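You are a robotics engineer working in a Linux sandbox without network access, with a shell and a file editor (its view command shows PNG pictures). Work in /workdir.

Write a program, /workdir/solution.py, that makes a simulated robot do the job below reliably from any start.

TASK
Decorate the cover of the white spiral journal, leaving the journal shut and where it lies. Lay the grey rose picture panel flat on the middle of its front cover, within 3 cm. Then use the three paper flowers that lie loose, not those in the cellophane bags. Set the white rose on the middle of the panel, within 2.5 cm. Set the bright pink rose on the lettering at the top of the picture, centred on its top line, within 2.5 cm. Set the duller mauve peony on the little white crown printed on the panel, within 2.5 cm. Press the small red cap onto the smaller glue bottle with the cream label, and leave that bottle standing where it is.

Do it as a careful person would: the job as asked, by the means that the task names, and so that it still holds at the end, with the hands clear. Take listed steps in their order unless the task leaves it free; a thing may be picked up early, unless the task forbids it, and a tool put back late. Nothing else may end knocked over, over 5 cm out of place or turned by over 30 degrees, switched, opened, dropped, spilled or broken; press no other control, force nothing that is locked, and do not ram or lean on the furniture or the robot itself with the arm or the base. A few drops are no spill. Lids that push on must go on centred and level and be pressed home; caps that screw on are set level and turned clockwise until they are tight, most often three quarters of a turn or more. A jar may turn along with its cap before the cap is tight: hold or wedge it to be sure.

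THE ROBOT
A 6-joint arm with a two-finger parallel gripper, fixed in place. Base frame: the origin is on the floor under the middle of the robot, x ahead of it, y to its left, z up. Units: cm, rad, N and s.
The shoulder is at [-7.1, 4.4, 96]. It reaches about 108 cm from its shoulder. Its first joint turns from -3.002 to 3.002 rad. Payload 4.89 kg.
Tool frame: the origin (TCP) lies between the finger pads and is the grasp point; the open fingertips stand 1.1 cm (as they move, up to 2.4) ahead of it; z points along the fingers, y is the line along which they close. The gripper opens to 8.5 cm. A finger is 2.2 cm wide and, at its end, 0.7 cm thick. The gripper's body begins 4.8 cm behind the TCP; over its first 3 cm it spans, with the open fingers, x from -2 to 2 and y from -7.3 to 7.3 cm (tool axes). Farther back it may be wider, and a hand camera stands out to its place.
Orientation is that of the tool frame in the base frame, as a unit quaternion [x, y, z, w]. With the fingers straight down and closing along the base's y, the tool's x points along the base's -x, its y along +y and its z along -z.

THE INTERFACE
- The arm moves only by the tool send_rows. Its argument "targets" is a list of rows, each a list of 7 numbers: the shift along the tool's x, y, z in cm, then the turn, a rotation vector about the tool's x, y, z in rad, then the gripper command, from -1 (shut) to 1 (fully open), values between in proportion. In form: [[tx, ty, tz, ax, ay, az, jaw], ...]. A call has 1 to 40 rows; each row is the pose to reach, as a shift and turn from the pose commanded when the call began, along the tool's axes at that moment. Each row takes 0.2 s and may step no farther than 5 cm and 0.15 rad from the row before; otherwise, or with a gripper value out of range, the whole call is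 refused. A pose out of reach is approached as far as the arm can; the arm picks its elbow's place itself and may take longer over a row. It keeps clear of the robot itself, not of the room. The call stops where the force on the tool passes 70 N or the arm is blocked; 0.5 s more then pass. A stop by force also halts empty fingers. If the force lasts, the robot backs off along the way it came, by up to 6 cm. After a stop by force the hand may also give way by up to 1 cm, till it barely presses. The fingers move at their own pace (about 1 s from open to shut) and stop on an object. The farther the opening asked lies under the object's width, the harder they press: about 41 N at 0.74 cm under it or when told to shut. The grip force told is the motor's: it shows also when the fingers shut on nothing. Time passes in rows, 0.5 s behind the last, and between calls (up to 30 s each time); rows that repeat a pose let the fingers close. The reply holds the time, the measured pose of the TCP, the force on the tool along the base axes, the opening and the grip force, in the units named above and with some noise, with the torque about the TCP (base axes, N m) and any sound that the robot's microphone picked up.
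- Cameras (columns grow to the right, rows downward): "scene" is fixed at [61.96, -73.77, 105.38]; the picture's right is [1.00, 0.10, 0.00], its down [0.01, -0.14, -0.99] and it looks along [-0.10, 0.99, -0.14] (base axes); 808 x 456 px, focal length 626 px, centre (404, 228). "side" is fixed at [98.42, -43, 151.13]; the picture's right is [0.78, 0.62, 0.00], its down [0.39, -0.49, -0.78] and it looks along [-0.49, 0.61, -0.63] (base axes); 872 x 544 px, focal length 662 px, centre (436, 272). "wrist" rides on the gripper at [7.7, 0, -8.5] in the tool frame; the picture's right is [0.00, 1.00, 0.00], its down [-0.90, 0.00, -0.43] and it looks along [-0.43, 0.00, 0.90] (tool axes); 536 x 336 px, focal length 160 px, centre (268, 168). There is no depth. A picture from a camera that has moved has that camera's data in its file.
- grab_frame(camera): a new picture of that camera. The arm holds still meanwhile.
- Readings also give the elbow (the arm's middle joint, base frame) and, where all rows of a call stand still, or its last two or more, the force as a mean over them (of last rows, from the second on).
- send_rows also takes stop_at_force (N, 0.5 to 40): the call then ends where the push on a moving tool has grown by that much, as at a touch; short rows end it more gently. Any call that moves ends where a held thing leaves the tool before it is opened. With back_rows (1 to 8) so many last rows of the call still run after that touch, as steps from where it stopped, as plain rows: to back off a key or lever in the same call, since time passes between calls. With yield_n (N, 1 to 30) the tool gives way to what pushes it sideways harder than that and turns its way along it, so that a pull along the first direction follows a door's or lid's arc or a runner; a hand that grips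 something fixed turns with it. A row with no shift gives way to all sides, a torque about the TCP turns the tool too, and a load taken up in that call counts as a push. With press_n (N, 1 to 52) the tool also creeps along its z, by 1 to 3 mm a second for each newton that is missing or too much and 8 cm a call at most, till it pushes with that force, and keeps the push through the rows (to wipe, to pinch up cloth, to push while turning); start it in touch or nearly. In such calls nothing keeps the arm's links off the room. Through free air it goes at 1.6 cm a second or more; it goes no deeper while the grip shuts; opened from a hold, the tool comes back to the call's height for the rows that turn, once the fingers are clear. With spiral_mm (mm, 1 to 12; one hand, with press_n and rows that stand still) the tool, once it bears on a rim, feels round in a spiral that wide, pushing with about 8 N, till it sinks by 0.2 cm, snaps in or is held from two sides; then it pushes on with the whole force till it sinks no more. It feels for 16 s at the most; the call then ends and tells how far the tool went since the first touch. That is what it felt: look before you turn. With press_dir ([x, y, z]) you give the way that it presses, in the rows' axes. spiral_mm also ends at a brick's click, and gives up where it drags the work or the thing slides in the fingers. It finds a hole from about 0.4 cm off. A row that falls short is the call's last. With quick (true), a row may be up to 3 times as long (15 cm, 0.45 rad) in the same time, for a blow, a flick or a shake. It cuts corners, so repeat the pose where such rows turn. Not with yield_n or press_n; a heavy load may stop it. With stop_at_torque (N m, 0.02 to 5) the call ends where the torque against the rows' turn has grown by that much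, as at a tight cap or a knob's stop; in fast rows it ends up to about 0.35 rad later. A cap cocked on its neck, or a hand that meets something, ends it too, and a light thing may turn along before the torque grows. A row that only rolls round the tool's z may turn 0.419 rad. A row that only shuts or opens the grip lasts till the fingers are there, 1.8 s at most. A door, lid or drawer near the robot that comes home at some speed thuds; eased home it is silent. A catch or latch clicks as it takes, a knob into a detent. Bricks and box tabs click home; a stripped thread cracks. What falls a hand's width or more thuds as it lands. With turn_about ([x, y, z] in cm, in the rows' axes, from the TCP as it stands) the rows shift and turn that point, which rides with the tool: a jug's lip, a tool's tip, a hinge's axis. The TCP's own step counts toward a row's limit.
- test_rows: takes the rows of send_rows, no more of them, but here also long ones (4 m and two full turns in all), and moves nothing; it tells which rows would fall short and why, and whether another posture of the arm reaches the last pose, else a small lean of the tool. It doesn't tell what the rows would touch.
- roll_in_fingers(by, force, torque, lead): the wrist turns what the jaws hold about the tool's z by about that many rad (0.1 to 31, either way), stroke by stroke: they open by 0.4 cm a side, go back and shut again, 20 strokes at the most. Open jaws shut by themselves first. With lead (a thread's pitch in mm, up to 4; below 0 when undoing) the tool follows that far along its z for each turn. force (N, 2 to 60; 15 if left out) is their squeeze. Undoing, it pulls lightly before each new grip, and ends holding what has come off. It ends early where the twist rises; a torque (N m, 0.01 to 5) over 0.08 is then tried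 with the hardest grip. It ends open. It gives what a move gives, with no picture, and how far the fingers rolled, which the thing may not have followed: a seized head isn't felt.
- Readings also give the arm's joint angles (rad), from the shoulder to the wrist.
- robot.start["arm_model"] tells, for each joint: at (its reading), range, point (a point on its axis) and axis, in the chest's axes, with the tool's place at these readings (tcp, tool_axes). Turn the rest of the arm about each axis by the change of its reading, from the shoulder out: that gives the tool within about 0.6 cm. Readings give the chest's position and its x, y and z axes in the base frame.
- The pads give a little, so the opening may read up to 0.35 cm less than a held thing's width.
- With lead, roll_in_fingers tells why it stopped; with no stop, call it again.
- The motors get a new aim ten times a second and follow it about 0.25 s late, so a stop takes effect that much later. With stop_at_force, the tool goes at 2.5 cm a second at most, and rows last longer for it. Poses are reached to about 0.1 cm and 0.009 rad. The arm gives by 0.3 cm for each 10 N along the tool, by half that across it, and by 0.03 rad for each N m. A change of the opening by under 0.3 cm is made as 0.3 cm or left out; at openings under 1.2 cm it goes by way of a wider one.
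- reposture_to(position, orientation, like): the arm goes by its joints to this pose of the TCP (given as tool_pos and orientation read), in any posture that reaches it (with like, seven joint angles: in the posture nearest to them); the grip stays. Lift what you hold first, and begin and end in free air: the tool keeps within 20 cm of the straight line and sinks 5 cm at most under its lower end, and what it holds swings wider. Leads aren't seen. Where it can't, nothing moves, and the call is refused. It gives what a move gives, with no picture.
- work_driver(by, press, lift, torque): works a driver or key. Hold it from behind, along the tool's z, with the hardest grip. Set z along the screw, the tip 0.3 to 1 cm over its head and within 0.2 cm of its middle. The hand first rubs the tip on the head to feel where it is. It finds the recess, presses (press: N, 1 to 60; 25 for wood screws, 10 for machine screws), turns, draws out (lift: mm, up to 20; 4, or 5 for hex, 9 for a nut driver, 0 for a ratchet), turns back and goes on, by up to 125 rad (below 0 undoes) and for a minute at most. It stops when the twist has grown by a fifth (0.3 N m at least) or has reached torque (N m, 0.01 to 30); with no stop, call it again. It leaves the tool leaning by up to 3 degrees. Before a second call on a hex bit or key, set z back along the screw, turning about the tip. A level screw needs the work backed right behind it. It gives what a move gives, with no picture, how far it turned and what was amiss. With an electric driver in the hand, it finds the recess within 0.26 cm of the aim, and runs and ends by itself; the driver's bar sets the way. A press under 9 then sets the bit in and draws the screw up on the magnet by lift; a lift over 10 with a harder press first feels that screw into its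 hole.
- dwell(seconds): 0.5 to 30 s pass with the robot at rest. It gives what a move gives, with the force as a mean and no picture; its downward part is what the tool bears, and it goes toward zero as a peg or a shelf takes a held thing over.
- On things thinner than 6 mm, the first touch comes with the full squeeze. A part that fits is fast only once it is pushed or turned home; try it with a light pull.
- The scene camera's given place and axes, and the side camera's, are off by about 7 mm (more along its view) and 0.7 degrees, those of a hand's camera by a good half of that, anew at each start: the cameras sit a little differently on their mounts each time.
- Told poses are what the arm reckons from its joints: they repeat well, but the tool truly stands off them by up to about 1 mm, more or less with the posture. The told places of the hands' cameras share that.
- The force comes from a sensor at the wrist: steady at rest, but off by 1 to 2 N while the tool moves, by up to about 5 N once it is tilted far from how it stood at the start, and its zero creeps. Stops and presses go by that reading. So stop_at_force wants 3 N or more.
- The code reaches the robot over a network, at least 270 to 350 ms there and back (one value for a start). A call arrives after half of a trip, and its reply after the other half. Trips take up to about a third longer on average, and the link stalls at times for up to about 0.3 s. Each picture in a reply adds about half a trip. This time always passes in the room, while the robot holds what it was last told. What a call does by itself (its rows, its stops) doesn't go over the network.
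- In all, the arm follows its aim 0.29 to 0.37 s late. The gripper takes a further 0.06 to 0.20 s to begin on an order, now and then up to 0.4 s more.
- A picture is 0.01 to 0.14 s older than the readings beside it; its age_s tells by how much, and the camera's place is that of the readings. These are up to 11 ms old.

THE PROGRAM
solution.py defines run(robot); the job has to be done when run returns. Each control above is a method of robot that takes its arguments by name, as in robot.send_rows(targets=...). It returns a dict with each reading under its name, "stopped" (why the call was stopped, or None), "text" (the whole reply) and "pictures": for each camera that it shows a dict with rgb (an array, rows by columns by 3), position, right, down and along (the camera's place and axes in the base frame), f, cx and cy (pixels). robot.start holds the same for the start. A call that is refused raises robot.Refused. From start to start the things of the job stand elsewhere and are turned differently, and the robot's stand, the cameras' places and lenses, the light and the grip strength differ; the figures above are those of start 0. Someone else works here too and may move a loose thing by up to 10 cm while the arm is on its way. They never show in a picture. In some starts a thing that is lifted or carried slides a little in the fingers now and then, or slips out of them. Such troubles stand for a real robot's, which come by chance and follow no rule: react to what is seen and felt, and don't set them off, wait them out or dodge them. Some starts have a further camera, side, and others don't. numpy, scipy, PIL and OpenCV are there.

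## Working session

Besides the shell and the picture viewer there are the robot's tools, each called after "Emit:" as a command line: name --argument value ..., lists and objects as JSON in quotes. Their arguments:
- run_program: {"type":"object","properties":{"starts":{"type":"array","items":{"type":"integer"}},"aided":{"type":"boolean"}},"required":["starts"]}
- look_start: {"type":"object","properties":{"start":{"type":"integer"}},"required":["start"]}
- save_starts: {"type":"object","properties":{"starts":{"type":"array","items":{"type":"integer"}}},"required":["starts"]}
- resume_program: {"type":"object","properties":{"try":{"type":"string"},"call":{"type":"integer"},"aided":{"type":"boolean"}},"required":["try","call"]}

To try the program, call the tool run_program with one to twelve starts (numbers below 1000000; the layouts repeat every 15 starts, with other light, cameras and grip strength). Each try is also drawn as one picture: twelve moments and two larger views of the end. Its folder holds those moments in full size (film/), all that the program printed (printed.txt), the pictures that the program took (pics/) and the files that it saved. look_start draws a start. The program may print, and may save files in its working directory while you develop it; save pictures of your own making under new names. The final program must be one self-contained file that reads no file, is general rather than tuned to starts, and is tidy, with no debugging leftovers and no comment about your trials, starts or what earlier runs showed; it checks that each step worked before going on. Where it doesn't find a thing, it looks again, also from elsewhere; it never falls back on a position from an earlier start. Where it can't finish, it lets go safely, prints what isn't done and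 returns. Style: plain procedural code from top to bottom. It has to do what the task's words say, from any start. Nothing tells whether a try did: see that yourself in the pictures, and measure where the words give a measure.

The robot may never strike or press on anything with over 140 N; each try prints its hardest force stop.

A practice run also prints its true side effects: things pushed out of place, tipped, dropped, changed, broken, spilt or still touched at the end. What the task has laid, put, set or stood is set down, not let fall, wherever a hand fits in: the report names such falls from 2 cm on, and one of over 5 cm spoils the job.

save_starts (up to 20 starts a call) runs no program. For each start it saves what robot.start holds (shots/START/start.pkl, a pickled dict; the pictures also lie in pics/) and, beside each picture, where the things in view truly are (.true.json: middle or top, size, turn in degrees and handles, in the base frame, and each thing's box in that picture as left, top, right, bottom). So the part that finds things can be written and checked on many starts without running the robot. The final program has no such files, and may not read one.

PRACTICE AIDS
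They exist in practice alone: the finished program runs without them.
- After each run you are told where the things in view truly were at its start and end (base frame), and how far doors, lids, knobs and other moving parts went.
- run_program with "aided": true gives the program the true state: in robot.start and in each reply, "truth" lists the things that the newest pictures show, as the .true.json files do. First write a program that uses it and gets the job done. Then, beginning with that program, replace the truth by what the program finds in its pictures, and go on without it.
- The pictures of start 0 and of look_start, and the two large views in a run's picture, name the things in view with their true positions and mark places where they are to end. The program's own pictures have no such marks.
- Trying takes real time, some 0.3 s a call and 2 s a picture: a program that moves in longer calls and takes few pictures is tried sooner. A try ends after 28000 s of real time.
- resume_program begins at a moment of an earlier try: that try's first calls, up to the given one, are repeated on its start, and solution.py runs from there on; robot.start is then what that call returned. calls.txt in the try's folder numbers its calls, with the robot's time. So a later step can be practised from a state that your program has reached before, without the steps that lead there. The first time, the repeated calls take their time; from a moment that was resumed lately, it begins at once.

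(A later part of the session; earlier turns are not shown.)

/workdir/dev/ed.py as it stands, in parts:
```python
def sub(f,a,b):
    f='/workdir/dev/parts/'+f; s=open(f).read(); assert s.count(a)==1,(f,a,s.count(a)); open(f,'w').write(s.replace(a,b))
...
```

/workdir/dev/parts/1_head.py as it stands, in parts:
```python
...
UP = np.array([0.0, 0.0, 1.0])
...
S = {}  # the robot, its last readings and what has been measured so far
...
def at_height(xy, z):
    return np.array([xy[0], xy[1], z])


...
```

```bash
cd /workdir; cat dev/parts/3_camera.py dev/parts/4_find.py
```

```text
# ---------------------------------------------------------------- camera

def look():
    """A new wrist picture, with the camera's place as the robot tells it and a mask of the fingers."""
    picture = S['robot'].grab_frame(camera='wrist')['pictures']['wrist']
    rgb = np.ascontiguousarray(picture['rgb'], np.uint8)
    axes = Rotation.from_matrix(np.transpose([picture[k] for k in ('right', 'down', 'along')])).as_matrix()
    rows, columns = np.indices(rgb.shape[:2])
    down, aside = (rows - picture['cy']) / picture['f'], abs(columns - picture['cx']) / picture['f']
    gap = S['width'] / 25 - 0.06
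    free = (down < 0.07) | ((aside < gap) & (down < 0.55)) | (aside > gap + 0.12 + 1.5 * down)
    return mounted(dict(rgb=rgb, free=np.uint8(free), f=picture['f'], centre=np.array([picture['cx'], picture['cy']]),
                        told_eye=np.array(picture['position'], float), told_axes=axes))


def mounted(view):
    """Correct the camera's place by the measured error of its mount."""
    view['eye'] = view['told_eye'] + view['told_axes'] @ S['mount'][:3]
    view['axes'] = view['told_axes'] @ Rotation.from_rotvec(S['mount'][3:]).as_matrix()
    return view


def between_fingers(view):
    """The view with its lower part let in, for things that the dark fingers can't be taken for."""
    return dict(view, free=np.ones_like(view['free']))


def sample(view, points, image=None):
    """The picture's values at an array of points in space, and which of them are in sight."""
    d = (points - view['eye']) @ view['axes']
    uv = view['centre'] - 0.5 + view['f'] * d[..., :2] / np.maximum(d[..., 2:], 1e-3)
    uv = np.float32(np.clip(uv, -9999, 9999))
    return (cv2.remap(view['rgb'] if image is None else image, uv, None, cv2.INTER_LINEAR),
            cv2.remap(view['free'], uv, None, cv2.INTER_NEAREST) > 0)


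def plane(middle, half, z, res, yaw=0.0):
    """A level grid of points; sampled, it gives the picture as seen from straight above."""
    gx, gy = (np.arange(-round(h / res), round(h / res) + 1) * res for h in np.broadcast_to(half, 2))
    xy = np.asarray(middle)[:2] + turned(np.stack(np.meshgrid(gx, gy, indexing='ij'), -1), yaw)
    return np.dstack([xy, np.full(xy.shape[:2], z)])


def blurred(image, sigma):
    return cv2.GaussianBlur(np.float32(image), (0, 0), sigma)


def paleness(rgb):
    """High on white, grey and pink things; low on wood, orange card and the black mat."""
    red, blue = np.float32(rgb[..., 0]), np.float32(rgb[..., 2])
    return np.maximum(blue - 0.6 * np.maximum(red - 1.3 * blue, 0), 0)


def rough_table_height(views):
    """The height at which the views, laid on a level plane, agree best."""
    def agreement(z):
        shots = [sample(v, plane([60, 25], 35, z, 0.5)) for v in views]
        pairs = [(a[sa & sb], b[sa & sb]) for i, (a, sa) in enumerate(shots) for b, sb in shots[:i]]
        return np.corrcoef(*(np.concatenate(side).ravel() for side in zip(*pairs)))[0, 1]
    return max(np.arange(55.0, 90.0), key=agreement)


def table_features(view):
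    """Spots on the table top: their places, rays in the camera's axes and descriptors."""
    grid = plane(view['eye'], 33, S['table'], 0.12)
    image, seen = sample(view, grid)
    grey = np.uint8(np.sqrt(image.mean(2) * 255))[::-1, ::-1]
    mask = cv2.erode(np.uint8(seen), np.ones((13, 13)))[::-1, ::-1]
    sift = cv2.SIFT_create(2500, contrastThreshold=0.015, enable_precise_upscale=True)
    spots, descriptors = sift.detectAndCompute(np.ascontiguousarray(grey), np.ascontiguousarray(mask))
    points = grid[-1, -1] - 0.12 * np.array([(s.pt[1], s.pt[0], 0) for s in spots])
    return points, (points - view['eye']) @ view['axes'], descriptors


def pair_features(views):
    """Spots seen in two views, as rows of both view numbers and both rays."""
    features = [table_features(v) for v in views]
    pairs = []
    for i, (points_i, rays_i, looks_i) in enumerate(features):
        for j, (points_j, rays_j, looks_j) in enumerate(features[:i]):
            near = np.uint8(np.linalg.norm(points_i[:, None] - points_j, axis=2) < 4)
            for best in cv2.BFMatcher().knnMatch(looks_i, looks_j, k=2, mask=near):
                if len(best) == 2 and best[0].distance < min(220, 0.7 * best[1].distance):
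                    pairs.append((i, j, *rays_i[best[0].queryIdx], *rays_j[best[0].trainIdx]))
    if len(pairs) < 40:
        raise Trouble('the table shows too little to calibrate the camera')
    return np.array(pairs)


def calibrate(felt_height=None):
    """Find the mount error and table height for which paired rays meet on the table."""
    eyes, axes = (np.array([v[key] for v in S['survey']]) for key in ('told_eye', 'told_axes'))
    pairs = S['pairs']
    first, second = pairs[:, :2].astype(int).T

    def hits(x, which, rays):
        eye = eyes[which] + axes[which] @ x[:3]
        rays = np.einsum('nij,nj->ni', axes[which], Rotation.from_rotvec(x[3:6]).apply(rays))
        return eye[:, :2] + rays[:, :2] * ((x[6] - eye[:, 2]) / rays[:, 2])[:, None]

    def gaps(x):
        x = x if felt_height is None else np.append(x[:6], felt_height + 0.05)
        return np.ravel(hits(x, first, pairs[:, 2:5]) - hits(x, second, pairs[:, 5:]))

    x = np.append(S['mount'], S['table'])
    for scale in (0.5, 0.15, 0.07):
        x = optimize.least_squares(gaps, x, loss='cauchy', f_scale=scale, x_scale=[1, 1, 1, .02, .02, .02, 1]).x
    S['mount'], S['table'] = x[:6], x[6] - 0.05 if felt_height is None else felt_height
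    dev('cal', len(pairs), np.round(x[:3], 2), np.round(np.degrees(x[3:6]), 2), round(S['table'], 2), round(np.median(abs(gaps(x))), 3))  # DEV
    for view in S['survey']:
        mounted(view)


# ---------------------------------------------------------------- finding flat things

def panel_drawing(x, y):
    """The panel's colours at x cm up and y cm left of its middle."""
    def box(x0, x1, y0, y1):
        return (x >= x0) & (x <= x1) & (y >= y0) & (y <= y1)

    def discs(*circles):
        return np.any([np.hypot(x - cx, y - cy) < r for cx, cy, r in circles], 0)

    colours = np.full(x.shape + (3,), 90, np.float32)
    colours[x > -6.1] = 205
    colours[box(-5.5, 6.2, -4.8, 4.75)] = 90
    colours[box(-5.3, 6.05, -4.6, 4.55)] = 205
    colours[box(-4.9, 5.6, -4.15, 4.15)] = (185, 155, 155)
    colours[box(-4.3, 5.0, -3.5, 3.5)] = (104, 102, 116)
    colours[box(3.1, 4.9, -2.8, 2.7)] = (145, 142, 152)
    colours[box(-3.4, -2.8, -3.1, -1.8)] = 180
    colours[discs((1.4, -2.3, 0.75), (-1.3, -1.0, 0.65), (0.4, 2.6, 0.6), (1.9, 1.9, 0.5))] = (130, 145, 100)
    colours[discs((0.5, 0.15, 1.85), (-0.8, -2.4, 0.95), (2.1, -0.8, 0.45), (-0.4, 2.25, 0.4))] = (225, 182, 175)
    return colours


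def cover_drawing(x, y):
    return np.float32((abs(x) < 10) & (abs(y) < 7.5))[..., None]


def correlation(image, seen, template, share):
    """Normalised correlation, over places where at least this share of the template is in sight."""
    def slide(a, b):
        return cv2.matchTemplate(np.float32(a), np.float32(b), cv2.TM_CCORR)
    ones = np.ones(template.shape[:2])
    image = (image - image[seen].mean(0)) * seen[..., None]
    template = template - template.mean((0, 1))
    n = np.maximum(slide(seen, ones), 1)
    ii, tt, it = slide((image ** 2).sum(2), ones), slide(seen, (template ** 2).sum(2)), slide(image, template)
    for k in range(image.shape[2]):
        i, t = slide(image[..., k], ones), slide(seen, template[..., k])
        ii, tt, it = ii - i * i / n, tt - t * t / n, it - i * t / n
    return (n > share * ones.size) * it / np.sqrt(np.maximum(ii, 25 * n) * np.maximum(tt, 1e-3 * n))


def match_drawing(view, image, drawing, half, z, middle, reach, yaws, share):
    """Score, middle and yaw of the best fit of a drawing that lies at height z."""
    def template(res):
        fine = plane([0, 0], np.round(np.divide(half, res)) * res, 0, res / 4)
        return np.atleast_3d(blurred(drawing(fine[..., 0], fine[..., 1]), 1.0 / res))[::4, ::4]

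    def shot(grid, res):
        values, seen = sample(view, grid, image)
        return np.atleast_3d(blurred(values, 0.2 / res)), seen

    coarse, fine, best = template(0.35), template(0.15), (0.0, middle[0], middle[1], 0.0)
    for yaw in yaws:
        grid = plane(middle, np.add(half, reach), z, 0.35, yaw)
        values, seen = shot(grid, 0.35)
        if seen.any():
            score = correlation(values, seen, coarse, share)
            i, j = np.unravel_index(score.argmax(), score.shape)
            best = max(best, (score[i, j], *grid[i + coarse.shape[0] // 2, j + coarse.shape[1] // 2, :2], yaw))
    if best[0] < 0.3:
        return 0.0, np.array(best[1:3]), best[3]

    def misfit(q):
        values, seen = shot(plane(q, half, z, 0.15, q[2] / 6), 0.15)
        return -correlation(values, seen, fine, share - 0.03)[0, 0] if seen.any() else 0.0

    start = np.array([best[1], best[2], 6 * best[3]])
    fit = optimize.minimize(misfit, start, method='Nelder-Mead', options=dict(
        initial_simplex=start + 0.3 * np.eye(4, 3), xatol=0.02, fatol=1e-3))
    return -fit.fun, fit.x[:2], wrapped(fit.x[2] / 6)


def find_panel(views, z, near=None, reach=28, share=0.9, yaws=np.radians(np.arange(-180, 180, 10)), least=0.62):
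    """The panel's middle and the direction of its top, or None."""
    fits = [match_drawing(v, v['rgb'], panel_drawing, (6.4, 5.0), z, v['eye'] if near is None else near, reach,
                          yaws, share) for v in views]
    score, xy, yaw = max(fits, key=lambda fit: fit[0])
    dev(' panel %.2f' % score, xy.round(2), round(np.degrees(yaw), 1))  # DEV
    return dict(xy=xy, yaw=yaw, z=z) if score > least else None


def find_cover(views):
    """The middle of the white cover and the direction of its long side, or None."""
    z = S['table'] + COVER_HEIGHT
    fits = [match_drawing(v, np.clip(paleness(v['rgb']), 50, 140), cover_drawing, (12.6, 10.1), z, v['eye'], 28,
                          np.radians(np.arange(-90, 90, 7.5)), 0.99) for v in views]
    score, xy, yaw = max(fits, key=lambda fit: fit[0])
    dev(' cover', [round(float(f[0]), 2) for f in fits], xy.round(2), round(np.degrees(yaw), 1))  # DEV
    return dict(xy=xy, yaw=wrapped(2 * yaw) / 2, z=z) if score > 0.67 else None


def find_table_edge(views, near):
    """The x of the table's front edge: a long step in colour at the same place in several views."""
    grid = plane([near[0] - 22, near[1] - 12], (22, 28), S['table'], 0.1)
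    steps = []
    for view in views:
        image, seen = sample(view, grid)
        image = blurred(np.log(image[..., 2] + 15.0), 1.2)
        seen = cv2.erode(np.uint8(seen), np.ones((9, 9))) & (grid[..., 0] < view['eye'][0] + 1)
        both = (seen[4:] & seen[:-4]) > 0
        step = np.where(both, abs(image[4:] - image[:-4]), np.nan)
        steps.append([np.nanpercentile(row, 40) if ok.mean() > 0.6 else np.nan for row, ok in zip(step, both)])
    steps = -np.sort(-np.nan_to_num(steps), axis=0)
    dev(' edge %.2f %.2f' % (grid[2:-2, 0, 0][steps[1].argmax()], steps[1].max()), np.sort(steps[1])[[-8, -12]].round(2))  # DEV
    return grid[2:-2, 0, 0][steps[1].argmax()] if steps[1].max() > 0.1 else None


# ---------------------------------------------------------------- finding flowers

def fit_circle(points):
    x = np.linalg.lstsq(np.c_[2 * points, np.ones(len(points))], (points ** 2).sum(1), rcond=None)[0]
    return x[:2], np.sqrt(max(x[2] + x[:2] @ x[:2], 0))


def head_outline(view, centre):
    """The circle that fits the rim of the pale patch at this place, or None."""
    res, rays, radii = 0.1, unit(np.arange(32) * np.pi / 16).T, np.arange(0.6, 2.5, 0.05)
    grid = plane(centre, 4, S['table'] + 0.9, res)
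    image, seen = sample(view, grid)
    pale = blurred(paleness(image), 2.2)

    def on_rings(values, rings=(0.3, 0.6, 0.9)):
        xy = centre + rays[:, None] * np.asarray(rings)[:, None] - grid[0, 0, :2]
        return ndimage.map_coordinates(np.float32(values), np.moveaxis(xy / res, -1, 0), order=1, mode='nearest')

    for tolerance in (0.45, 0.3, 0.3, 0.25):
        inner, outer = np.median(on_rings(pale)), np.percentile(on_rings(pale, [2.3]), 35)
        outside = on_rings(pale, radii) < (inner + outer) / 2
        rim = radii[np.argmax(outside & np.roll(outside, -6, 1), 1)]
        good = outside[:, -10:].any(1) & (rim > 0.9) & (rim < 2.2)
        points = centre + rays * rim[:, None]
        for _ in range(2):
            if good.sum() < 9:
                return None
            centre, radius = fit_circle(points[good])
            good = abs(np.linalg.norm(points - centre, axis=1) - radius) < tolerance
    if not 1.0 < radius < 2.05 or inner < 1.3 * outer + 8:
        return None
    red, green, blue = (on_rings(image[..., k]).mean() + 1 for k in range(3))
    ground = cv2.erode(blurred(paleness(image), 1), np.ones((5, 5)))
    return dict(xy=centre, radius=radius, roundness=good.mean() * on_rings(seen, [2.0]).min(),
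                tint=(red + blue) / (2 * green), pale=blue > max(70, 0.95 * green),
                veil=np.median(on_rings(ground, [radius + 0.6])) / blue)


def flower_heads(view, reach=26):
    """Pale discs of a flower's size with bare ground round them; bagged flowers have a pale veil instead."""
    grid = plane(view['eye'], reach, S['table'] + 0.9, 0.2)
    image, seen = sample(view, grid)
    pale = np.log(paleness(image) + 30)
    blobs = blurred(pale, 3) - blurred(pale, 8)
    peaks = (blobs == cv2.dilate(blobs, np.ones((5, 5)))) & (blobs > 0.08) & seen
    heads = []
    for head in filter(None, (head_outline(view, seed) for seed in grid[peaks][:, :2])):
        misfits = {name: ((head['tint'] - f['tint']) / 0.035) ** 2 + ((head['radius'] - f['radius']) / 0.1) ** 2
                   for name, f in FLOWERS.items()}
        clear = head['radius'] > 1.25 and head['roundness'] > 0.6 and head['pale'] and head['veil'] < 0.52
        if clear and min(misfits.values()) < 16:
            heads.append(dict(head, name=min(misfits, key=misfits.get), quality=head['roundness'] - head['veil']))
    return heads


def head_near(view, name, xy):
    """Whether a close view still shows this flower at its place; the bare mat has no tint."""
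    head = head_outline(between_fingers(view), xy)
    dev('   head', head and ((head['xy'] - xy).round(2), *(round(float(head[k]), 2) for k in ('radius', 'roundness', 'tint'))))  # DEV
    return (head is not None and head['roundness'] > 0.3 and distance(head['xy'], xy) < 1.1
            and head['tint'] > 0.6 * FLOWERS[name]['tint'] + 0.385)


def face_down(view, xy, floor):
    """Whether the flower at this place shows its green underside."""
    red, green, blue = np.median(sample(view, plane(xy, 0.5, floor + 1.6, 0.1))[0], (0, 1))
    return green > red and green > 1.3 * blue


def on_panel(points, panel):
    return np.all(abs(turned(points[..., :2] - panel['xy'], -panel['yaw'])) < (PANEL_HALF_LENGTH + 0.6, 5.8), -1)


def on_cover(xy, margin=0.0):
    cover = S['cover']
    return bool(np.all(abs(turned(xy - cover['xy'], -cover['yaw'])) < np.add((10, 7.5), margin)))


def lies_loose(xy):
    """Whether a flower seen here is on the table, and not the cover's print or the bottle from above."""
    return xy[0] > S['edge'] and not on_cover(xy) and (S['bottle'] is None or distance(xy, S['bottle']) > 6)


def find_flower(views, name):
    """Where most views show this flower lying loose on the table, or None."""
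    sightings = [[h for h in flower_heads(v) if h['name'] == name and lies_loose(h['xy'])] for v in views]
    groups = []
    for head in sum(sightings, []):
        near = [[h for h in heads if distance(h['xy'], head['xy']) < 1] for heads in sightings]
        groups.append([heads[0] for heads in near if heads])
    best = max(groups, key=lambda group: sum(h['quality'] for h in group), default=[])
    dev(' ', name, [(h['xy'].round(1).tolist(), round(float(h['quality']), 2)) for h in best], 'of', len(groups))  # DEV
    return np.median([h['xy'] for h in best], 0) if len(best) > 1 else None


def find_changes(grid, old, new, seen, count):
    """The middles of up to so many flower-sized spots that differ between two pictures of the grid."""
    def shade_and_hue(image):
        red, green, blue = np.moveaxis(blurred(np.minimum(image, brightest - np.maximum(gain, 0)), 2.5), 2, 0)
        return np.dstack([(red + green + blue) / 0.6, (red - green) / 0.07, (blue - green) / 0.09])

    old, new, brightest = np.log(np.float32(old) + 20), np.log(np.float32(new) + 20), np.log(272)
    gain = np.median((new - old)[seen & (np.maximum(old, new).max(2) < brightest - 0.08)], 0)
    old, new, slack = shade_and_hue(old), shade_and_hue(new - gain), np.ones((3, 3))
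    change = np.maximum(new - cv2.dilate(old, slack), 0) + np.maximum(cv2.erode(old, slack) - new, 0)
    change = np.clip(np.linalg.norm(change, axis=2) - 0.15, 0, 0.6) / 0.6 * seen
    points, spots, gaps = grid[..., :2], [], np.full((1, *seen.shape), np.inf)
    for _ in range(count):
        rest = ndimage.gaussian_filter(change * (gaps.min(0) > 2), 11, mode='constant')
        dev('  change %.2f' % rest.max())  # DEV
        if rest.max() < 0.22:
            break
        spots.append(points[np.unravel_index(rest.argmax(), rest.shape)])
        for _ in range(15):  # neighbours share out the change between them
            gaps = np.array([np.linalg.norm(points - spot, axis=2) for spot in spots])
            shares = change * (gaps == gaps.min(0)) * np.clip(2.3 - gaps, 0, 0.8)
            spots = [np.average(points, (0, 1), share) for share in shares]
    return spots


# ---------------------------------------------------------------- finding the cap and the bottle

def red_spots(view, z):
    """Rays to the small red spots in a view; their size is judged as if they stood at height z."""
    red, green, blue = np.moveaxis(blurred(view['rgb'], 0.7), 2, 0)
    redness = (red - 2 * green + blue) / (red + green + blue + 30)
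    labels, _ = ndimage.label(redness > 0.17)
    spots = []
    for k, box in enumerate(ndimage.find_objects(labels), 1):
        v, u = np.add(np.nonzero(labels[box] == k), [[box[0].start], [box[1].start]])
        rays = np.c_[(np.c_[u, v] + 0.5 - view['centre']) / view['f'], np.ones(len(u))] @ view['axes'].T
        if len(u) < 5 or redness[v, u].max() < 0.28 or not view['free'][v, u].all() or rays[:, 2].max() > -0.2:
            continue
        points = rays * ((z - view['eye'][2]) / rays[:, 2])[:, None]
        middle = np.average(points, 0, redness[v, u] - 0.15)
        sight = middle / np.linalg.norm(middle)
        spread = np.cov((points - np.outer(points @ sight, sight)).T)
        width, length = 4 * np.sqrt(abs(np.linalg.eigvalsh(spread)[1:]))
        if 0.7 < width < 1.9 and length < 4.4:
            spots.append(dict(eye=view['eye'], sight=sight, p=view['eye'] + middle, length=length,
                              wide_end=wide_end(points[:, :2])))
    return spots


def wide_end(points):
    """A vector along a tapered patch of points toward its wide end; the clearer the taper, the longer it is."""
    points = points - points.mean(0)
    along, across = np.linalg.svd(points, full_matrices=False)[2]
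    return along * np.mean((points @ along) * (points @ across) ** 2)


def crossing(eyes, sights):
    """The point nearest to some lines, and by how much they miss it."""
    across = [np.eye(len(s)) - np.outer(s, s) for s in sights]
    p = np.linalg.lstsq(np.vstack(across), np.concatenate([a @ e for a, e in zip(across, eyes)]), rcond=None)[0]
    return p, max(np.linalg.norm(a @ (p - e)) for a, e in zip(across, eyes))


def find_cap(views, z):
    """The small red thing within reach that most views show near height z, or None.

    From steeply above it looks long only if it lies on its side; its heading then points to its open end.
    """
    spots = [s for v in views for s in red_spots(v, z) if s['p'][0] > S['edge'] and distance(s['p'], ARM_AXIS) < 90]
    groups = [[t for t in spots if distance(s['p'], t['p']) < 1.5] for s in spots]
    dev('  cap', [(s['p'][:2].round(1).tolist(), round(float(s['length']), 1), (s['wide_end'] * 100).round(1).tolist()) for s in spots][:8])  # DEV
    for group in sorted(groups, key=lambda group: sum(s['sight'][2] for s in group)):
        length, taper = (np.mean([s[key] for s in group], 0) for key in ('length', 'wide_end'))
        if len(group) > 1 and (length < 3 or np.linalg.norm(taper) > 0.012):
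            p = crossing([s['eye'] for s in group], [s['sight'] for s in group])[0]
            return dict(xy=p[:2], z=p[2], lying=length > 2.55, heading=direction([0, 0], taper))
    return None


def bottle_likeness(view, grid):
    """How well a pale outline of the small bottle's width and height stands on each point of the grid."""
    pale = blurred(np.sqrt(paleness(view['rgb']) / 255 + 0.05), 0.8)
    away = (grid - view['eye']) * [1, 1, 0]
    away /= np.linalg.norm(away, axis=2, keepdims=True) + 1e-6
    left = np.cross(UP, away)
    seen = np.ones(grid.shape[:2], bool)

    def at(height, behind=0.0, beside=0.0):
        values, in_sight = sample(view, grid + height * UP + behind * away + beside * left, pale)
        seen[~in_sight] = False
        return values

    steps = [at(h, 0, 1.1 * side) - at(h, 0, 2.4 * side) for h in (3, 4.5, 6) for side in (-1, 1)]
    steps += [at(8.5) - at(8.5, 1.2, 2.1), at(8.5) - at(8.5, 1.2, -2.1), at(8.5) - at(NOZZLE_HEIGHT, 2.4),
              at(1.5) - at(0, -2.6)]
    return (np.mean(steps, 0) + np.min(steps, 0)) / 2 * seen, seen


def find_bottle(views, middle=(60, 15), reach=(45, 60), res=0.4, least=0.12):
    """Where the small bottle stands, to within a centimetre, or None."""
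    grid = plane(middle, reach, S['table'], res)
    likeness, seen = np.sum([bottle_likeness(v, grid) for v in views], 0)
    score = likeness / (seen + 0.7) * (grid[..., 0] > S['edge'])
    i, j = np.unravel_index(score.argmax(), score.shape)
    dev('  bottle %.2f' % score[i, j], grid[i, j, :2].round(1), seen[i, j], 'next %.2f' % np.where(np.linalg.norm(grid - grid[i, j], axis=2) > 4, score, 0).max())  # DEV
    return grid[i, j, :2] if score[i, j] > least else None


def bottle_bearing(view, near):
    """The direction from the camera in which the bottle's outline is its own mirror image."""
    edges = np.sqrt(ndimage.gaussian_gradient_magnitude(np.sqrt(paleness(view['rgb']) + 10), 0.8))
    span = distance(view['eye'], near)

    def symmetry(angle):
        middle = view['eye'][:2] + (span - 0.8) * unit(angle)
        strip = sample(view, plane(middle, (3.0, 2.2), S['table'] + 8.5, 0.08, angle), edges)[0]
        return np.corrcoef(strip.ravel(), strip[:, ::-1].ravel())[0, 1]

    angles = direction(view['eye'], near) + np.arange(-1.0, 1.0, 0.02) / span
    return max(angles, key=symmetry)
```

```bash
cd /workdir; sed -n 1,420p dev/parts/5_steps.py
```

```text
# ---------------------------------------------------------------- searching

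def survey(shift=(0, 0, 0)):
    """Pictures of the whole table; on the way there the arm stays stretched, clear of the post on its stand."""
    views = []
    rise(100)
    fly(at_height(ARM_AXIS + 55 * unit(outward(S['p'])), DOWN_STATION[2]), 0)
    fly(DOWN_STATION, 0)
    for *p, heading, tilt in SURVEY:
        fly(np.add(p, shift, dtype=float), np.radians(heading), np.radians(tilt))
        views.append(look())
    return views


def views_round(xy):
    """Two pictures, turned against each other, of the table round a place."""
    views = []
    for turn in (-0.8, 0.8):
        p = at_height(xy, S['table'] + 25)
        p[:2] -= max(distance(p, ARM_AXIS) - 88, 0) * unit(outward(p))
        travel(p, outward(p) + turn)
        views.append(look())
    return views


def search(what, find, near=None):
    """Look for a thing: in the survey or round its last place, then anew over the whole table."""
    found = find(S['survey'] if near is None else views_round(near))
    for shift in ((0, 0, 0), (4, -6, -3)):
        if found is None:
            found = find(survey(shift))
    if found is None:
        raise Trouble('%s is nowhere to be seen' % what)
    return found


def confirm(name, xy, seen):
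    """Break off if a close view misses a thing, unless a new search has since found it on the same spot."""
    if not seen and all(distance(xy, spot) > 1 for spot in S['missed']):
        S['missed'].append(xy)
        raise Trouble('the %s is no longer where it was seen' % name)


def study_table():
    """Calibrate the camera and find the things that stay where they are."""
    grip(FULL_OPEN)
    S['survey'] = survey()
    S['table'] = rough_table_height(S['survey'])
    S['pairs'] = pair_features(S['survey'])
    calibrate()
    S['cover'] = search('the white journal', find_cover)
    S['cover'] = find_cover([view_cover()]) or S['cover']
    S['edge'] = search("the table's edge", lambda views: find_table_edge(views, (50, 50)))
    S['bottle'] = find_bottle(S['survey'])


def view_cover():
    """A picture from straight above the journal, always from the same place."""
    cover = S['cover']
    heading = cover['yaw'] - np.copysign(1.7, wrapped(outward(cover['xy']) - cover['yaw']))
    p = at_height(cover['xy'] + 5.5 * unit(heading), cover['z'] + 16)
    grip(FULL_OPEN)
    travel(p, heading)
    move(p, hand_at(p, heading), within=0.1)
    return look()


# ---------------------------------------------------------------- the panel

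def slide_panel(panel, goal, goal_yaw, ahead=0.0, longest=LONG_SLIDE):
    """Press two fingertips down so far ahead of the panel's middle and draw it toward a pose.

    It turns only while it slides. Tells where it should be now.
    """
    length = min(distance(panel['xy'], goal), longest)
    goal = panel['xy'] + length * unit(direction(panel['xy'], goal))
    turn = np.clip(wrapped(goal_yaw - panel['yaw']) / 0.7, -0.07 * length, 0.07 * length)
    spot = panel['xy'] + [ahead, 0]
    heading = (outward(spot) if distance(spot, ARM_AXIS) > 85 else 0) - turn / 2
    R = hand_at(at_height(np.maximum(spot, goal), panel['z']), heading)
    touch = at_height(spot - 2.3 * R[:2, 2], panel['z'] + finger_drop(R, 4))
    grip(4)
    travel(touch + 7 * UP, heading)
    move(touch + 2.4 * UP, R)
    if not touch_down(3.7):
        raise Trouble('the fingers did not meet the panel')
    dev(' touch', S['p'], 'expected', touch.round(2), truth('panel'))  # DEV
    top = S['p'][2] - finger_drop(R, 4)
    if panel['xy'][0] <= S['edge'] + BARE_STRIP:  # if it has been moved, it could be drawn off the table
        now = find_panel([look()], top, panel['xy'], 2, 0.35, panel['yaw'] + np.array([-0.15, 0, 0.15]), 0.4)
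        if now is None or distance(now['xy'], panel['xy']) > 1.5:
            move(S['p'] + 3 * UP)
            return panel['xy']
    if not S['height_felt']:
        S['height_felt'] = True
        calibrate(top - PANEL_THICKNESS)
        S['cover']['z'] = S['table'] + COVER_HEIGHT
    stroke(S['p'], press_n=4)
    end = goal + turned(S['p'][:2] - panel['xy'], turn)
    stroke(at_height(end, S['p'][2]), about('z', turn) @ S['R'], max(length / 28, 0.2), 0.06,
           press_n=4, press_dir=(-S['R'][2]).tolist())
    dev(' slid', goal.round(1), round(turn, 2), S['p'], S['reply']['contact_force'], S['reply']['stopped'], truth('panel'), truth('card'))  # DEV
    move(S['p'] + 3 * UP)
    return goal


def panel_from_above(near):
    """Look at the panel on the table from close by; search if it isn't there."""
    z = S['table'] + PANEL_THICKNESS
    travel(at_height(near + [6, 0], z + 19), 0)
    return find_panel([look()], z, near, 12) or search('the panel', lambda views: find_panel(views, z), near)


def clear_lane():
    """The y of a lane from the table's front to the journal that passes left of the bottle."""
    return max(S['cover']['xy'][1] + 4, -np.inf if S['bottle'] is None else S['bottle'][1] + 13)


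def bring_panel_to_edge(near):
    """Slide the panel until its lower end juts out over the table's edge."""
    for _ in range(24):
        panel = panel_from_above(near)
        (x, y), askew = panel['xy'], abs(panel['yaw'])
        S['last_seen']['panel'] = panel['xy']
        goal = np.array([S['edge'] + PANEL_HALF_LENGTH - OVERHANG, np.clip(y, *PINCH_LANE)])
        way = distance(panel['xy'], goal)
        if abs(goal[0] - x) < 0.6 and abs(goal[1] - y) < 1.5 and askew < 0.2:
            return panel
        if x > S['edge'] + BARE_STRIP:  # off the bare table, short strokes keep the fingers on the panel
            near = slide_panel(panel, [S['edge'] + 18, max(y, clear_lane())], 0, 1, SHORT_SLIDE)
        elif askew > 0.17 + 0.02 * way:  # a detour gives it room to turn
            near = slide_panel(panel, [S['edge'] + 11, PINCH_LANE[0] + (2 if y < PINCH_LANE[0] - 5 else -12)], 0)
        else:
            near = slide_panel(panel, goal, 0, 3 if way < LONG_SLIDE + 2 else 0)
    raise Trouble("the panel would not come to the table's edge")


def carry_panel(panel):
    """Pinch the jutting end, carry the panel to the cover and let it slide off the lower finger."""
    cover, R, slope = S['cover'], level_hand(PINCH_HEADING), np.radians(25)
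    middle, axis = at_height(panel['xy'], S['table'] + 0.15), at_height(unit(panel['yaw']), 0)
    pinch = middle + axis * (S['edge'] - 1.3 - middle[0]) / axis[0] - 2.4 * R[:, 2]
    retreat = -7 * R[:, 2]
    grip(3)
    change_posture(level=True)
    move(pinch + retreat + 20 * UP, R)
    move(pinch + retreat, R)
    move(pinch, R, step=2, within=0.15)
    grip(0)
    take('panel', 3, retreat)
    move(pinch + UP, R, step=1)
    goal, lane, high = cover_goal() + 0.7 * unit(cover['yaw']), clear_lane(), cover['z'] + 5.5
    route = [(middle + [3, 0, 0], S['table'] + 6, panel['yaw'], 2),
             ((S['edge'] + 22, lane), S['table'] + 6.5, -0.5, 3),
             ((goal[0] - 15, lane), high, -0.5, 3),
             (goal - [6, 0], high, cover['yaw'], 3),
             (goal, high, cover['yaw'], 3),
             (goal, cover['z'] + 0.2 + PANEL_HALF_LENGTH * np.sin(slope), cover['yaw'], 1)]
    for xy, z, yaw, step in route:
        tilt = about('z', yaw) @ about('y', slope) @ about('z', -panel['yaw'])
        move(at_height(xy, z) - tilt @ (middle - pinch), tilt @ R, step, 0.08, 0.3)
        check_hold()
    for opening in range(1, 8):
        release(opening)
    touch_down(3)
    move(S['p'] + 0.3 * UP)
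    move(S['p'] - 6 * at_height(unit(cover['yaw']), 0), step=0.5)
    change_posture(level=False)


def cover_goal():
    """The middle of the cover's face, which lies a little away from the spiral."""
    return S['cover']['xy'] + turned([0, -0.5], S['cover']['yaw'])


def panel_on_cover():
    """The panel if it lies on the cover, or leans on it with its top well over the front edge; else None."""
    view, cover = view_cover(), S['cover']
    S['cover_view'] = view
    panel = (find_panel([view], cover['z'] + PANEL_THICKNESS, cover['xy'], 9, 0.6)
             or find_panel([view], cover['z'] - 0.7, cover['xy'] - [12, 0], 5, 0.6, least=0.55))
    return panel if panel and on_cover(panel['xy'], (4.3, 0)) else None


def centre_panel(panel):
    """Slide the panel on the cover until it lies straight on the middle."""
    goal, yaw = cover_goal(), S['cover']['yaw']
    for k in range(10):
        if panel is None:
            raise Trouble('the panel is not on the cover')
        if not on_cover(panel['xy'], -1.5):
            slide_panel(panel, goal, yaw, 5, SHORT_SLIDE)
        elif k < 6 and abs(wrapped(panel['yaw'] - yaw)) > 0.2:
            slide_panel(panel, goal + [np.copysign(3.5, goal[0] - panel['xy'][0]), 0], yaw, 0, SHORT_SLIDE)
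        elif distance(panel['xy'], goal) > 1.5:
            slide_panel(panel, goal, yaw, 0, SHORT_SLIDE)
        else:
            return panel
        panel = panel_on_cover()
    raise Trouble('the panel lies off the middle of the cover')


def lay_panel():
    """Lay the panel on the middle of the cover."""
    panel = panel_on_cover() if 'panel' in S['taken'] else None
    if panel is None:
        z = S['table'] + PANEL_THICKNESS
        near = search('the panel', lambda views: find_panel(views, z), S['last_seen'].get('panel'))['xy']
        carry_panel(bring_panel_to_edge(near))
        panel = panel_on_cover()
    S['panel'] = centre_panel(panel)
    S['bare_panel'] = S['cover_view'], S['panel']


# ---------------------------------------------------------------- the flowers

def clutter_in_view(view, grid):
    """How much each point of the grid stands out from the bare ground round the flower in its middle."""
    pale, middle = blurred(paleness(sample(view, grid)[0]), 1), len(grid) // 2
    solid = cv2.morphologyEx(pale, cv2.MORPH_OPEN, np.ones((7, 7)))
    bare = np.percentile(solid, 25) + 20
    head = np.median(pale[middle - 7:middle + 8, middle - 7:middle + 8])
    return np.clip((solid - bare) / max(0.6 * head - bare, 10), 0, 1)


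def free_heading(xy, radius, clutter_at):
    """The heading at which the open fingers come down clear of the flower's neighbours."""
    clutter = blurred(clutter_at(plane(xy, 5, S['table'] + 0.7, 0.1)), 2)
    tips = plane([0, radius + 1.2], (1.4, 0.8), 0, 0.2)[..., :2].reshape(-1, 2)

    def cost(turn):
        cells = np.round(turned(np.vstack([tips, -tips]), outward(xy) + turn) / 0.1).astype(int) + 50
        return clutter[cells[:, 0], cells[:, 1]].mean() + 0.03 * abs(turn)

    return outward(xy) + min(np.radians(np.arange(-90, 91, 3)), key=cost)


def close_gently(width):
    """Close the fingers step by step until the petals just push back; a deeper squeeze would crush them."""
    grip(width)
    felt = pushes_back(1.2)
    while not felt and S['width'] > 2:
        grip(S['width'] - GRIP_STEP)
        dev('   close %.2f' % S['width'], S['reply']['grip_force'], S['reply']['gripper_width'])  # DEV
        felt = pushes_back()


def take_flower(name, xy, floor):
    """Close the fingers round the flower and note how it sits between them."""
    radius = FLOWERS[name]['radius']
    dev(' grasp', name, S['p'], S['reply']['contact_force'], truth(name))  # DEV
    close_gently(2 * radius - 0.18)
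    take(name, 2 * radius + 0.8, 3 * UP)
    S['held']['foot'] = S['R'].T @ (at_height(xy, floor) - S['p'])


def grip_flower(name, xy, floor, heading):
    """Lower the fingers round a flower, making sure on the way that it is still there, and take it."""
    R = hand_at(at_height(xy, floor + 7), heading)
    p = at_height(xy - 1.8 * R[:2, 2], floor + 0.35 + finger_drop(R, 1.6 * FLOWERS[name]['radius']))
    move(p + 8 * UP, R)
    for height in (2.2, 0):
        move(p + height * UP, R, step=2, within=0.15)
        if not on_cover(xy):
            confirm(name, xy, head_near(look(), name, xy))
    take_flower(name, xy, floor)


def pick_from_table(name):
    """Take up a flower that lies on the table; tell whether it lay face down."""
    radius, floor = FLOWERS[name]['radius'], S['table'] + MAT_HEIGHT
    xy = S['last_seen'][name] = search('the ' + name, lambda views: find_flower(views, name), S['last_seen'].get(name))
    grip(2 * radius + 1.5)
    travel(at_height(xy + 4 * unit(outward(xy)), floor + 15), outward(xy))
    view = look()
    confirm(name, xy, head_near(view, name, xy))
    grip_flower(name, xy, floor, free_heading(xy, radius, lambda grid: clutter_in_view(view, grid)))
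    return face_down(view, xy, floor)


def pick_from_cover(name, spots):
    """Take up a flower that lies wrongly on the cover; tell whether it lay face down."""
    xy, radius, floor = spots[name], FLOWERS[name]['radius'], S['panel']['z']

    def neighbours(grid):
        near = [np.linalg.norm(grid[..., :2] - spots[other], axis=2) < 1.9 for other in spots if other != name]
        return np.any([np.zeros(grid.shape[:2]), *near], 0)

    heading = free_heading(xy, radius, neighbours)
    grip(2 * radius + 1.9)
    travel(at_height(xy, floor + 11), heading)
    grip_flower(name, xy, floor, heading)
    return face_down(S['cover_view'], xy, floor)


def set_flower(name, goal, floor):
    """Carry the flower just high enough to clear the others and open the fingers close above its place."""
    held, high = S['held'], S['panel']['z'] + 5.2
    play = 0.5 if distance(goal, ARM_AXIS) < 90 else 0
    heading = outward(goal) + np.clip(wrapped(direction(held['R'][:, 0], [0, 0]) - outward(goal)), -play, play)
    R = hand_at(at_height(goal, floor + 5), heading)
    lean = np.linalg.norm((R @ held['R'][2])[:2])
    p = at_height(goal, floor + 0.35 + FLOWERS[name]['radius'] * lean) - R @ held['foot']
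    p[2] = max(p[2], floor + 0.3 + finger_drop(R, S['width']))
    for target, turn, step in ((at_height(S['p'], high), S['R'], 2), (at_height(p, high + 0.5), R, 3), (p, R, 1)):
        move(target, turn, step, within=0.2)
        check_hold()
    release(held['opening'])
    move(S['p'] + 3 * UP, step=1.5)


def turn_flower_over(name):
    """Set the flower on the bare table, grip it anew with a leaning hand and swing the hand far over."""
    xy = np.array([S['edge'] + 12, PINCH_LANE[0]])
    set_flower(name, xy, S['table'])
    heading = outward(xy) + np.pi / 2
    before, after = (hand(heading, np.radians(tilt)) for tilt in (45, -76))
    p = at_height(xy, S['table'] + 0.3) - before @ FINGER_CORNER
    grip(2 * FLOWERS[name]['radius'] + 1.5)
    move(p + 7 * UP, before)
    move(p, before, step=2, within=0.15)
    take_flower(name, xy, S['table'])
    S['held']['height'] = 4
    p = at_height(xy - 2 * after[:2, 2], S['table'] + 2.3)
    for target, turn in ((S['p'] + 1.5 * UP, before), (p + UP, after), (p, after)):
        move(target, turn, step=1, within=0.15)
        check_hold()
    release(6)
    dev(' turned', truth(name))  # DEV
    move(S['p'] + 7 * UP, step=2)
    move(S['p'], hand(heading))


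def flowers_on_cover():
    """Where the flowers that have been taken up lie on the cover now, by name."""
    panel = panel_on_cover()
    if panel is None or distance(panel['xy'], S['panel']['xy']) > 0.5:
        S['panel'] = centre_panel(panel)
    (bare_view, then), now = S['bare_panel'], S['panel']
    grid = plane(S['cover']['xy'], (9.7, 7.2), S['cover']['z'] + 0.8, 0.1, S['cover']['yaw'])
    source, covered = grid.copy(), on_panel(grid, now)
    source[covered, :2] = then['xy'] + turned(grid[covered, :2] - now['xy'], then['yaw'] - now['yaw'])
    old, seen = sample(bare_view, source)
    names = [name for name in FLOWERS if name in S['taken']]
    spots = find_changes(grid, old, sample(S['cover_view'], grid)[0], seen & (covered | ~on_panel(grid, then)),
                         len(names))
    misses = np.reshape([np.sqrt(distance(spot, goal_of(name))) for name in names for spot in spots], (len(names), -1))
    return {names[i]: spots[j] for i, j in zip(*optimize.linear_sum_assignment(misses))}


def goal_of(name):
    return S['panel']['xy'] + turned(FLOWERS[name]['place'], S['panel']['yaw'])


def place_flower(name):
    """Set a flower face up on its place on the panel, unless it is seen to lie there."""
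    for _ in range(4):
        spots = flowers_on_cover() if name in S['taken'] else {}
        dev(' goal', name, goal_of(name).round(2), spots, truth(name))  # DEV
        if (name in spots and distance(spots[name], goal_of(name)) < FLOWERS[name]['slack']
                and not face_down(S['cover_view'], spots[name], S['panel']['z'])):
            return
        if pick_from_cover(name, spots) if name in spots else pick_from_table(name):
            turn_flower_over(name)
        else:
            set_flower(name, goal_of(name), S['panel']['z'])
    raise Trouble('the %s has not been seen on its place' % name)


# ---------------------------------------------------------------- the cap

def two_views(xy, height, heading):
    """Two pictures from above a place, the second one at this heading."""
    views = []
    for turn in (np.copysign(1.4, wrapped(outward(xy) - heading)), 0):
        travel(at_height(xy, S['table'] + height), heading + turn)
        views.append(look())
    return views


def heading_for_cap(xy, bottle):
    """A heading that keeps the camera on the side away from the bottle."""
    heading = direction(xy, bottle) if distance(xy, bottle) < 16 else outward(xy)
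    return outward(xy) + np.clip(wrapped(heading - outward(xy)), -WRIST_ROLL, WRIST_ROLL)


def cap_from_above(bottle):
    """Find the cap on the table and look at it from close by."""
    z = S['table'] + 0.9
    xy = search('the red cap', lambda views: find_cap(views, z), S['last_seen'].get('cap'))['xy']
    S['last_seen']['cap'] = xy
    grip(4)
    cap = find_cap(two_views(xy, 15.5, heading_for_cap(xy, bottle)), z)
    dev(' cap at', cap, truth('cap'))  # DEV
    if cap is None or distance(cap['xy'], xy) > 2:
        raise Trouble('the cap is no longer where it was seen')
    return cap


def confirm_cap(cap):
    spots = red_spots(between_fingers(look()), S['table'] + (0.5 if cap['lying'] else 0.9))
    dev('   spots', cap['xy'].round(2), [(s['p'].round(2).tolist(), round(float(s['length']), 2)) for s in spots])  # DEV
    confirm('cap', cap['xy'], any(distance(s['p'], cap['xy']) < 0.8 for s in spots))


def pinch_cap(cap, heading, tilt):
    """Take the cap near its wide end with the lowest corners of the tilted fingertips, and lift it just clear."""
    R = hand(heading, tilt)
    spot = cap['xy'] + cap['lying'] * CAP_PINCH * np.cos(heading - cap['heading']) * unit(heading)
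    p = at_height(spot, S['table']) - R @ FINGER_CORNER
    travel(at_height(p, S['table'] + 15.5), heading, tilt)
    move(p + 3 * UP, R, step=2, within=0.1)
    confirm_cap(cap)
    touch_down(3.3)
    move(S['p'] + 0.17 * UP)
    grip(1.8)
    grip(0.9)
    take('cap', 4, 4 * UP, 0)
    move(S['p'] + 0.7 * UP)
```

```bash
cd /workdir; sed -n 420,620p dev/parts/5_steps.py; cat dev/parts/9_dev.py; cat dev/exp_flip.py dev/exp_base.py dev/exp.sh dev/show.sh dev/ed.py
```

```text
def put_cap_down():
    check_hold()
    touch_down(2.2)
    dev(' set', S['p'], S['reply']['contact_force'], finger_drop(S['R'], 1.3), truth('cap'))  # DEV
    move(S['p'] + 0.15 * UP)
    for opening in (S['reply']['gripper_width'] + 0.5, 4):
        release(opening)
    move(S['p'] + 4 * UP, step=1.5)
    dev(' left', truth('cap'))  # DEV


def shift_cap(cap, bottle):
    """Bring the cap low over the table to a bare place beside the bottle, crosswise to the arm."""
    def awkward(h):
        return abs(wrapped(h - outward(xy))) > WRIST_ROLL or distance(xy - 12 * unit(h), ARM_AXIS) < 26

    xy, tilt = cap['xy'], np.radians(28)
    heading = min(cap['heading'] + np.arange(4) * np.pi / 2,
                  key=lambda h: (awkward(h), abs(wrapped(h - direction(xy, bottle)))))
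    pinch_cap(cap, heading, tilt)
    y = bottle[1] + np.copysign(CAP_ROOM + 3, xy[1] - bottle[1])
    x = max(S['edge'] + 16, ARM_AXIS[0] + np.sqrt(max(40 ** 2 - y ** 2, 0)))
    aside, place = (np.array([ahead, y, S['p'][2]]) for ahead in (max(S['p'][0], x - 4), x))
    roll = wrapped(heading - outward(xy))
    crosswise = min(wrapped(heading - cap['heading'] + np.array([-0.5, 0.5]) * np.pi),
                    key=lambda r: (abs(r) > WRIST_ROLL, abs(r - roll)))
    fly(aside, outward(aside) + roll, tilt, step=1.5)
    fly(place, outward(place) + crosswise, tilt, step=1.5)
    put_cap_down()


def stand_cap_up(cap):
    """Grip the lying cap with the hand leaning over its tip, and swing the hand over."""
    tilt = np.radians(45)
    pinch_cap(cap, cap['heading'], tilt)
    move(S['p'], hand(cap['heading'], tilt - CAP_LYING_TILT))
    put_cap_down()


def pick_cap(bottle):
    """Take the cap by its top; if it has fallen over or into a tight spot, put that right first."""
    for _ in range(6):
        cap = cap_from_above(bottle)
        xy, gap, radius = cap['xy'], distance(cap['xy'], bottle), distance(cap['xy'], ARM_AXIS)
        crosswise = abs(np.cos(cap['heading'] - outward(xy))) < 0.4
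        if not cap['lying'] and gap > 5 and radius > 30:
            break
        if cap['lying'] and crosswise and gap > CAP_ROOM and radius > 36 and 10 < xy[0] - S['edge'] < 28:
            stand_cap_up(cap)
        else:
            shift_cap(cap, bottle)
    else:
        raise Trouble('the cap would not stand up')
    for height in (3.5, 0):
        move(at_height(xy, S['table'] + CAP_HEIGHT + height), hand(heading_for_cap(xy, bottle)), step=2, within=0.08)
        confirm_cap(cap)
    grip(1.7)
    grip(0)
    take('cap', 4, 4 * UP, NOZZLE_HEIGHT + 7.5)


def measure_bottle(xy):
    """The bottle's axis, from three pictures taken round it."""
    for _ in range(3):
        views = []
        for turn in (-1.3, 1.3, 0):
            travel(at_height(xy, S['table'] + NOZZLE_HEIGHT + 7.5), outward(xy) + turn)
            views.append(between_fingers(look()))
        near = find_bottle(views, xy, 14, 0.2)
        if near is None:
            break
        if distance(near, xy) < 1.5:
            near, miss = crossing([v['eye'][:2] for v in views], [unit(bottle_bearing(v, near)) for v in views])
            dev(' bottle axis', near.round(2), round(miss, 3), truth('bottle'))  # DEV
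            if miss < 0.15:
                S['last_seen']['bottle'] = near
                return near
        xy = S['last_seen']['bottle'] = near
    raise Trouble('the bottle is no longer where it was seen')


def lower_cap(axis):
    """Lower the cap over the nozzle; tell whether it went on."""
    move(at_height(axis, S['table'] + NOZZLE_HEIGHT + CAP_HEIGHT + 1.5), hand(outward(axis)), step=1.5, within=0.06)
    check_hold()
    if find_bottle([between_fingers(look())], axis, 0.8, 0.1, 0.06) is None:
        return False
    touched = touch_down(S['p'][2] - S['table'] - CAPPED_HEIGHT + 1, 4)
    dev(' cap touch', S['p'], S['reply']['contact_force'], 'snap' in S['reply']['text'], truth('cap'))  # DEV
    return touched and S['p'][2] < S['table'] + CAPPED_HEIGHT + 1.3


def press_until_snap(forces):
    for force in forces:
        reply = stroke(S['p'], press_n=force)
        dev(' cap press', S['p'], reply['contact_force'], reply['gripper_width'], 'snap' in reply['text'])  # DEV
        if 'snap' in reply['text']:
            return True
    return False


def push_cap_on(bottle):
    """Put the held cap on the nozzle and press it home, if need be with the shut fingertips."""
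    for k in range(3):
        rise(S['table'] + NOZZLE_HEIGHT + (7.5 if k else CAP_HEIGHT + 1.5), step=2)
        check_hold()
        if k:
            bottle = measure_bottle(bottle)
        if lower_cap(bottle):
            break
    else:
        raise Trouble('the cap would not go over the nozzle')
    snapped = 'snap' in S['reply']['text']
    snapped |= press_until_snap([10] if snapped else [10, 18])
    release(3)
    move(S['p'] + 4 * UP, step=2)
    if not snapped:
        grip(0)
        touch_down(3, 4)
        press_until_snap([20, 32, 45])
        move(S['p'] + 2 * UP)
    return bottle


def cap_sits_on(bottle):
    z = S['table'] + CAPPED_HEIGHT - 1.8
    grip(FULL_OPEN)
    cap = find_cap(two_views(bottle, CAPPED_HEIGHT + 11, outward(bottle)), z)
    dev(' capped', cap, truth('cap'), truth('bottle'))  # DEV
    return cap is not None and distance(cap['xy'], bottle) < 1 and abs(cap['z'] - z) < 1.2


def cap_bottle():
    """Press the red cap onto the small bottle."""
    bottle = S['last_seen']['bottle'] = search('the small glue bottle', find_bottle, S['last_seen'].get('bottle'))
    if 'cap' in S['taken'] and cap_sits_on(bottle):
        return
    grip(4)
    bottle = measure_bottle(bottle)
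    pick_cap(bottle)
    if not cap_sits_on(push_cap_on(bottle)):
        raise Trouble('the cap is not on the bottle')


# ---------------------------------------------------------------- the job

def let_go():
    """Put back what is still in the fingers and bring the hand into free air."""
    held, S['held'] = S['held'], None
    if held and holding():
        rise(S['table'] + held['height'])
        move(at_height(held['p'], S['p'][2]), held['R'], step=3)
        move(held['p'] + 0.1 * UP, held['R'], step=1)
        S['last_seen'][held['name']] = held['p'][:2]
    if held and distance(S['p'], held['p']) < 3:
        grip(held['opening'])
        move(S['p'] + held['retreat'], step=2)
    change_posture(level=False)


def attempt(step, *arguments):
    """Try a step a few times; tell whether it worked."""
    for _ in range(7):
        try:
            let_go()
            step(*arguments)
            return True
        except (Trouble, S['robot'].Refused) as trouble:
            print('Trouble: %s' % trouble)
            dev('TROUBLE', trouble)  # DEV
    return False


def withdraw():
    rise(S['table'] + 25)


def run(robot):
    S.clear()
    S.update(robot=robot, width=FULL_OPEN, level=False, held=None, mount=np.zeros(6), height_felt=False,
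             last_seen={}, missed=[], taken=set(), placed=[])
    note(robot.start)
    done = {}
    if attempt(study_table):
        done['panel'] = attempt(lay_panel)
        for name in FLOWERS:
            done[name] = done['panel'] and attempt(place_flower, name)
        done['cap'] = attempt(cap_bottle)
        attempt(withdraw)
    missing = [name for name in ('panel', *FLOWERS, 'cap') if not done.get(name)]
    print('Not done: ' + ', '.join(missing) if missing else 'All done.')


def dev(*a):  # DEV
    with open('dev.txt', 'a') as f: print('%5.0f' % S['reply']['t'], *a, file=f)  # DEV


def truth(name):  # DEV
    if 'truth' not in S['robot'].start: return ''  # DEV
    key = {'panel': 'rose picture', 'white rose': 'full-blown white', 'pink rose': 'full-blown pink', 'mauve peony': 'paper peony', 'cap': 'red nozzle', 'bottle': 'paper glue', 'card': 'card sheet'}[name]  # DEV
    for t in S['robot'].grab_frame(camera='wrist')['truth']:  # DEV
        if t['name'].startswith(key): return 'TRUE %s yaw %s tilt %s foot %s' % (t['centre'], t.get('yaw'), t.get('tilt'), t.get('foot_top_z', [0])[0])  # DEV
KEYS = {'white rose': 'full-blown white', 'pink rose': 'full-blown pink', 'mauve peony': 'paper peony'}
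def head_xy(name):
    t = true(KEYS[name]); xy = np.array(t['centre'][:2])
    if name == 'mauve peony':
        h = head_outline(look(), xy + 1.9 * unit(np.radians(t['yaw'] + 180))) or head_outline(look(), xy + 1.9 * unit(np.radians(t['yaw'])))
        xy = h['xy']
    return xy, t
def run(robot):
    init(robot); grip(FULL_OPEN)
    S['survey'] = survey(); S['table'] = 75.0; S['pairs'] = pair_features(S['survey']); calibrate(75.0)
    S['edge'] = find_table_edge(S['survey'], (50, 50)); S['bottle'] = find_bottle(S['survey'])
    S['cover'] = find_cover(S['survey']); S['panel'] = dict(z=77.1)
    globals()['confirm'] = lambda *a: None
    globals()['PINCH_LANE'] = (42.0, 60.0)
    for k, name in enumerate(FLOWERS):
        try:
            pick_from_table(name)
            for trial in range(4):
                turn_flower_over(name)
                views_round(S['last_seen'][name]); grip(2 * FLOWERS[name]['radius'] + 1.5)
                travel(at_height(S['last_seen'][name] + 4 * unit(outward(S['last_seen'][name])), 90), outward(S['last_seen'][name]))
                xy, t = head_xy(name); v = look()
                dev('==', name, xy.round(1), t.get('tilt'), t['centre'], face_down(v, xy, 75), np.median(sample(v, plane(xy, 0.5, 76.6, 0.1))[0], (0, 1)))
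                grip_flower(name, xy, 75.0, outward(xy) + np.pi / 2 * (trial % 2))
            set_flower(name, np.array([S['edge'] + 38 + 6 * k, 25]), 75.2)
        except Trouble as t:
            dev('== TROUBLE', t); S['held'] = None; rise(95); move(S['p'], hand(outward(S['p']))); break


def init(robot):
    S.clear()
    S.update(robot=robot, width=FULL_OPEN, level=False, held=None, mount=np.zeros(6), height_felt=False,
             last_seen={}, missed=[], taken=set(), placed=[])
    note(robot.start)


def true(key):
    for t in S['robot'].grab_frame(camera='wrist')['truth']:
        if t['name'].startswith(key): return t


def true_panel():
    t = true('rose picture')
    return dict(xy=np.array(t['centre'][:2]), yaw=wrapped(np.radians(t['yaw'] + 90)), z=t['centre'][2])



def cap_setup(robot):
    init(robot); grip(FULL_OPEN)
    S['survey'] = survey(); S['table'] = 75.0; S['pairs'] = pair_features(S['survey']); calibrate(75.0)
    S['edge'] = find_table_edge(S['survey'], (50, 50)); S['bottle'] = find_bottle(S['survey'])

#!/bin/sh
# build solution.py with the run() from stdin appended
cd /workdir && cat dev/parts/[1-9]_*.py > solution.py && cat dev/exp_base.py - >> solution.py
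#!/bin/sh
cat /workdir/runs/$1/dev.txt | sed 's/np.float64//g; s/array//g; s/\([0-9]\.[0-9][0-9]\)[0-9]*/\1/g' | grep -v -E "${2:-cap \[|spots|bottle 0| cal | edge }" | cut -c1-190
def sub(f,a,b):
    f='/workdir/dev/parts/'+f; s=open(f).read(); assert s.count(a)==1,(f,a,s.count(a)); open(f,'w').write(s.replace(a,b))
def between(f,start,end,new):
    f='/workdir/dev/parts/'+f; s=open(f).read(); assert s.count(start)==1,(start,s.count(start)); a=s.index(start); b=s.index(end,a+1) if end else len(s); open(f,'w').write(s[:a]+new+s[b:])
```

```bash
cd /workdir/dev; python3 - <<'E'
from ed import *
sub('5_steps.py','''    p = at_height(xy - 2 * after[:2, 2], S['table'] + 2.3)
    for target, turn in ((S['p'] + 1.5 * UP, before), (p + UP, after), (p, after)):
''','''    p = at_height(xy - 2 * after[:2, 2], S['table'] + 3.3)
    for target, turn in ((S['p'] + 1.5 * UP, before), (p, after)):
''')
sub('5_steps.py',', taken=set(), placed=[])',', taken=set())')
E
sh exp.sh < exp_flip.py
```

```text
(no output)
```

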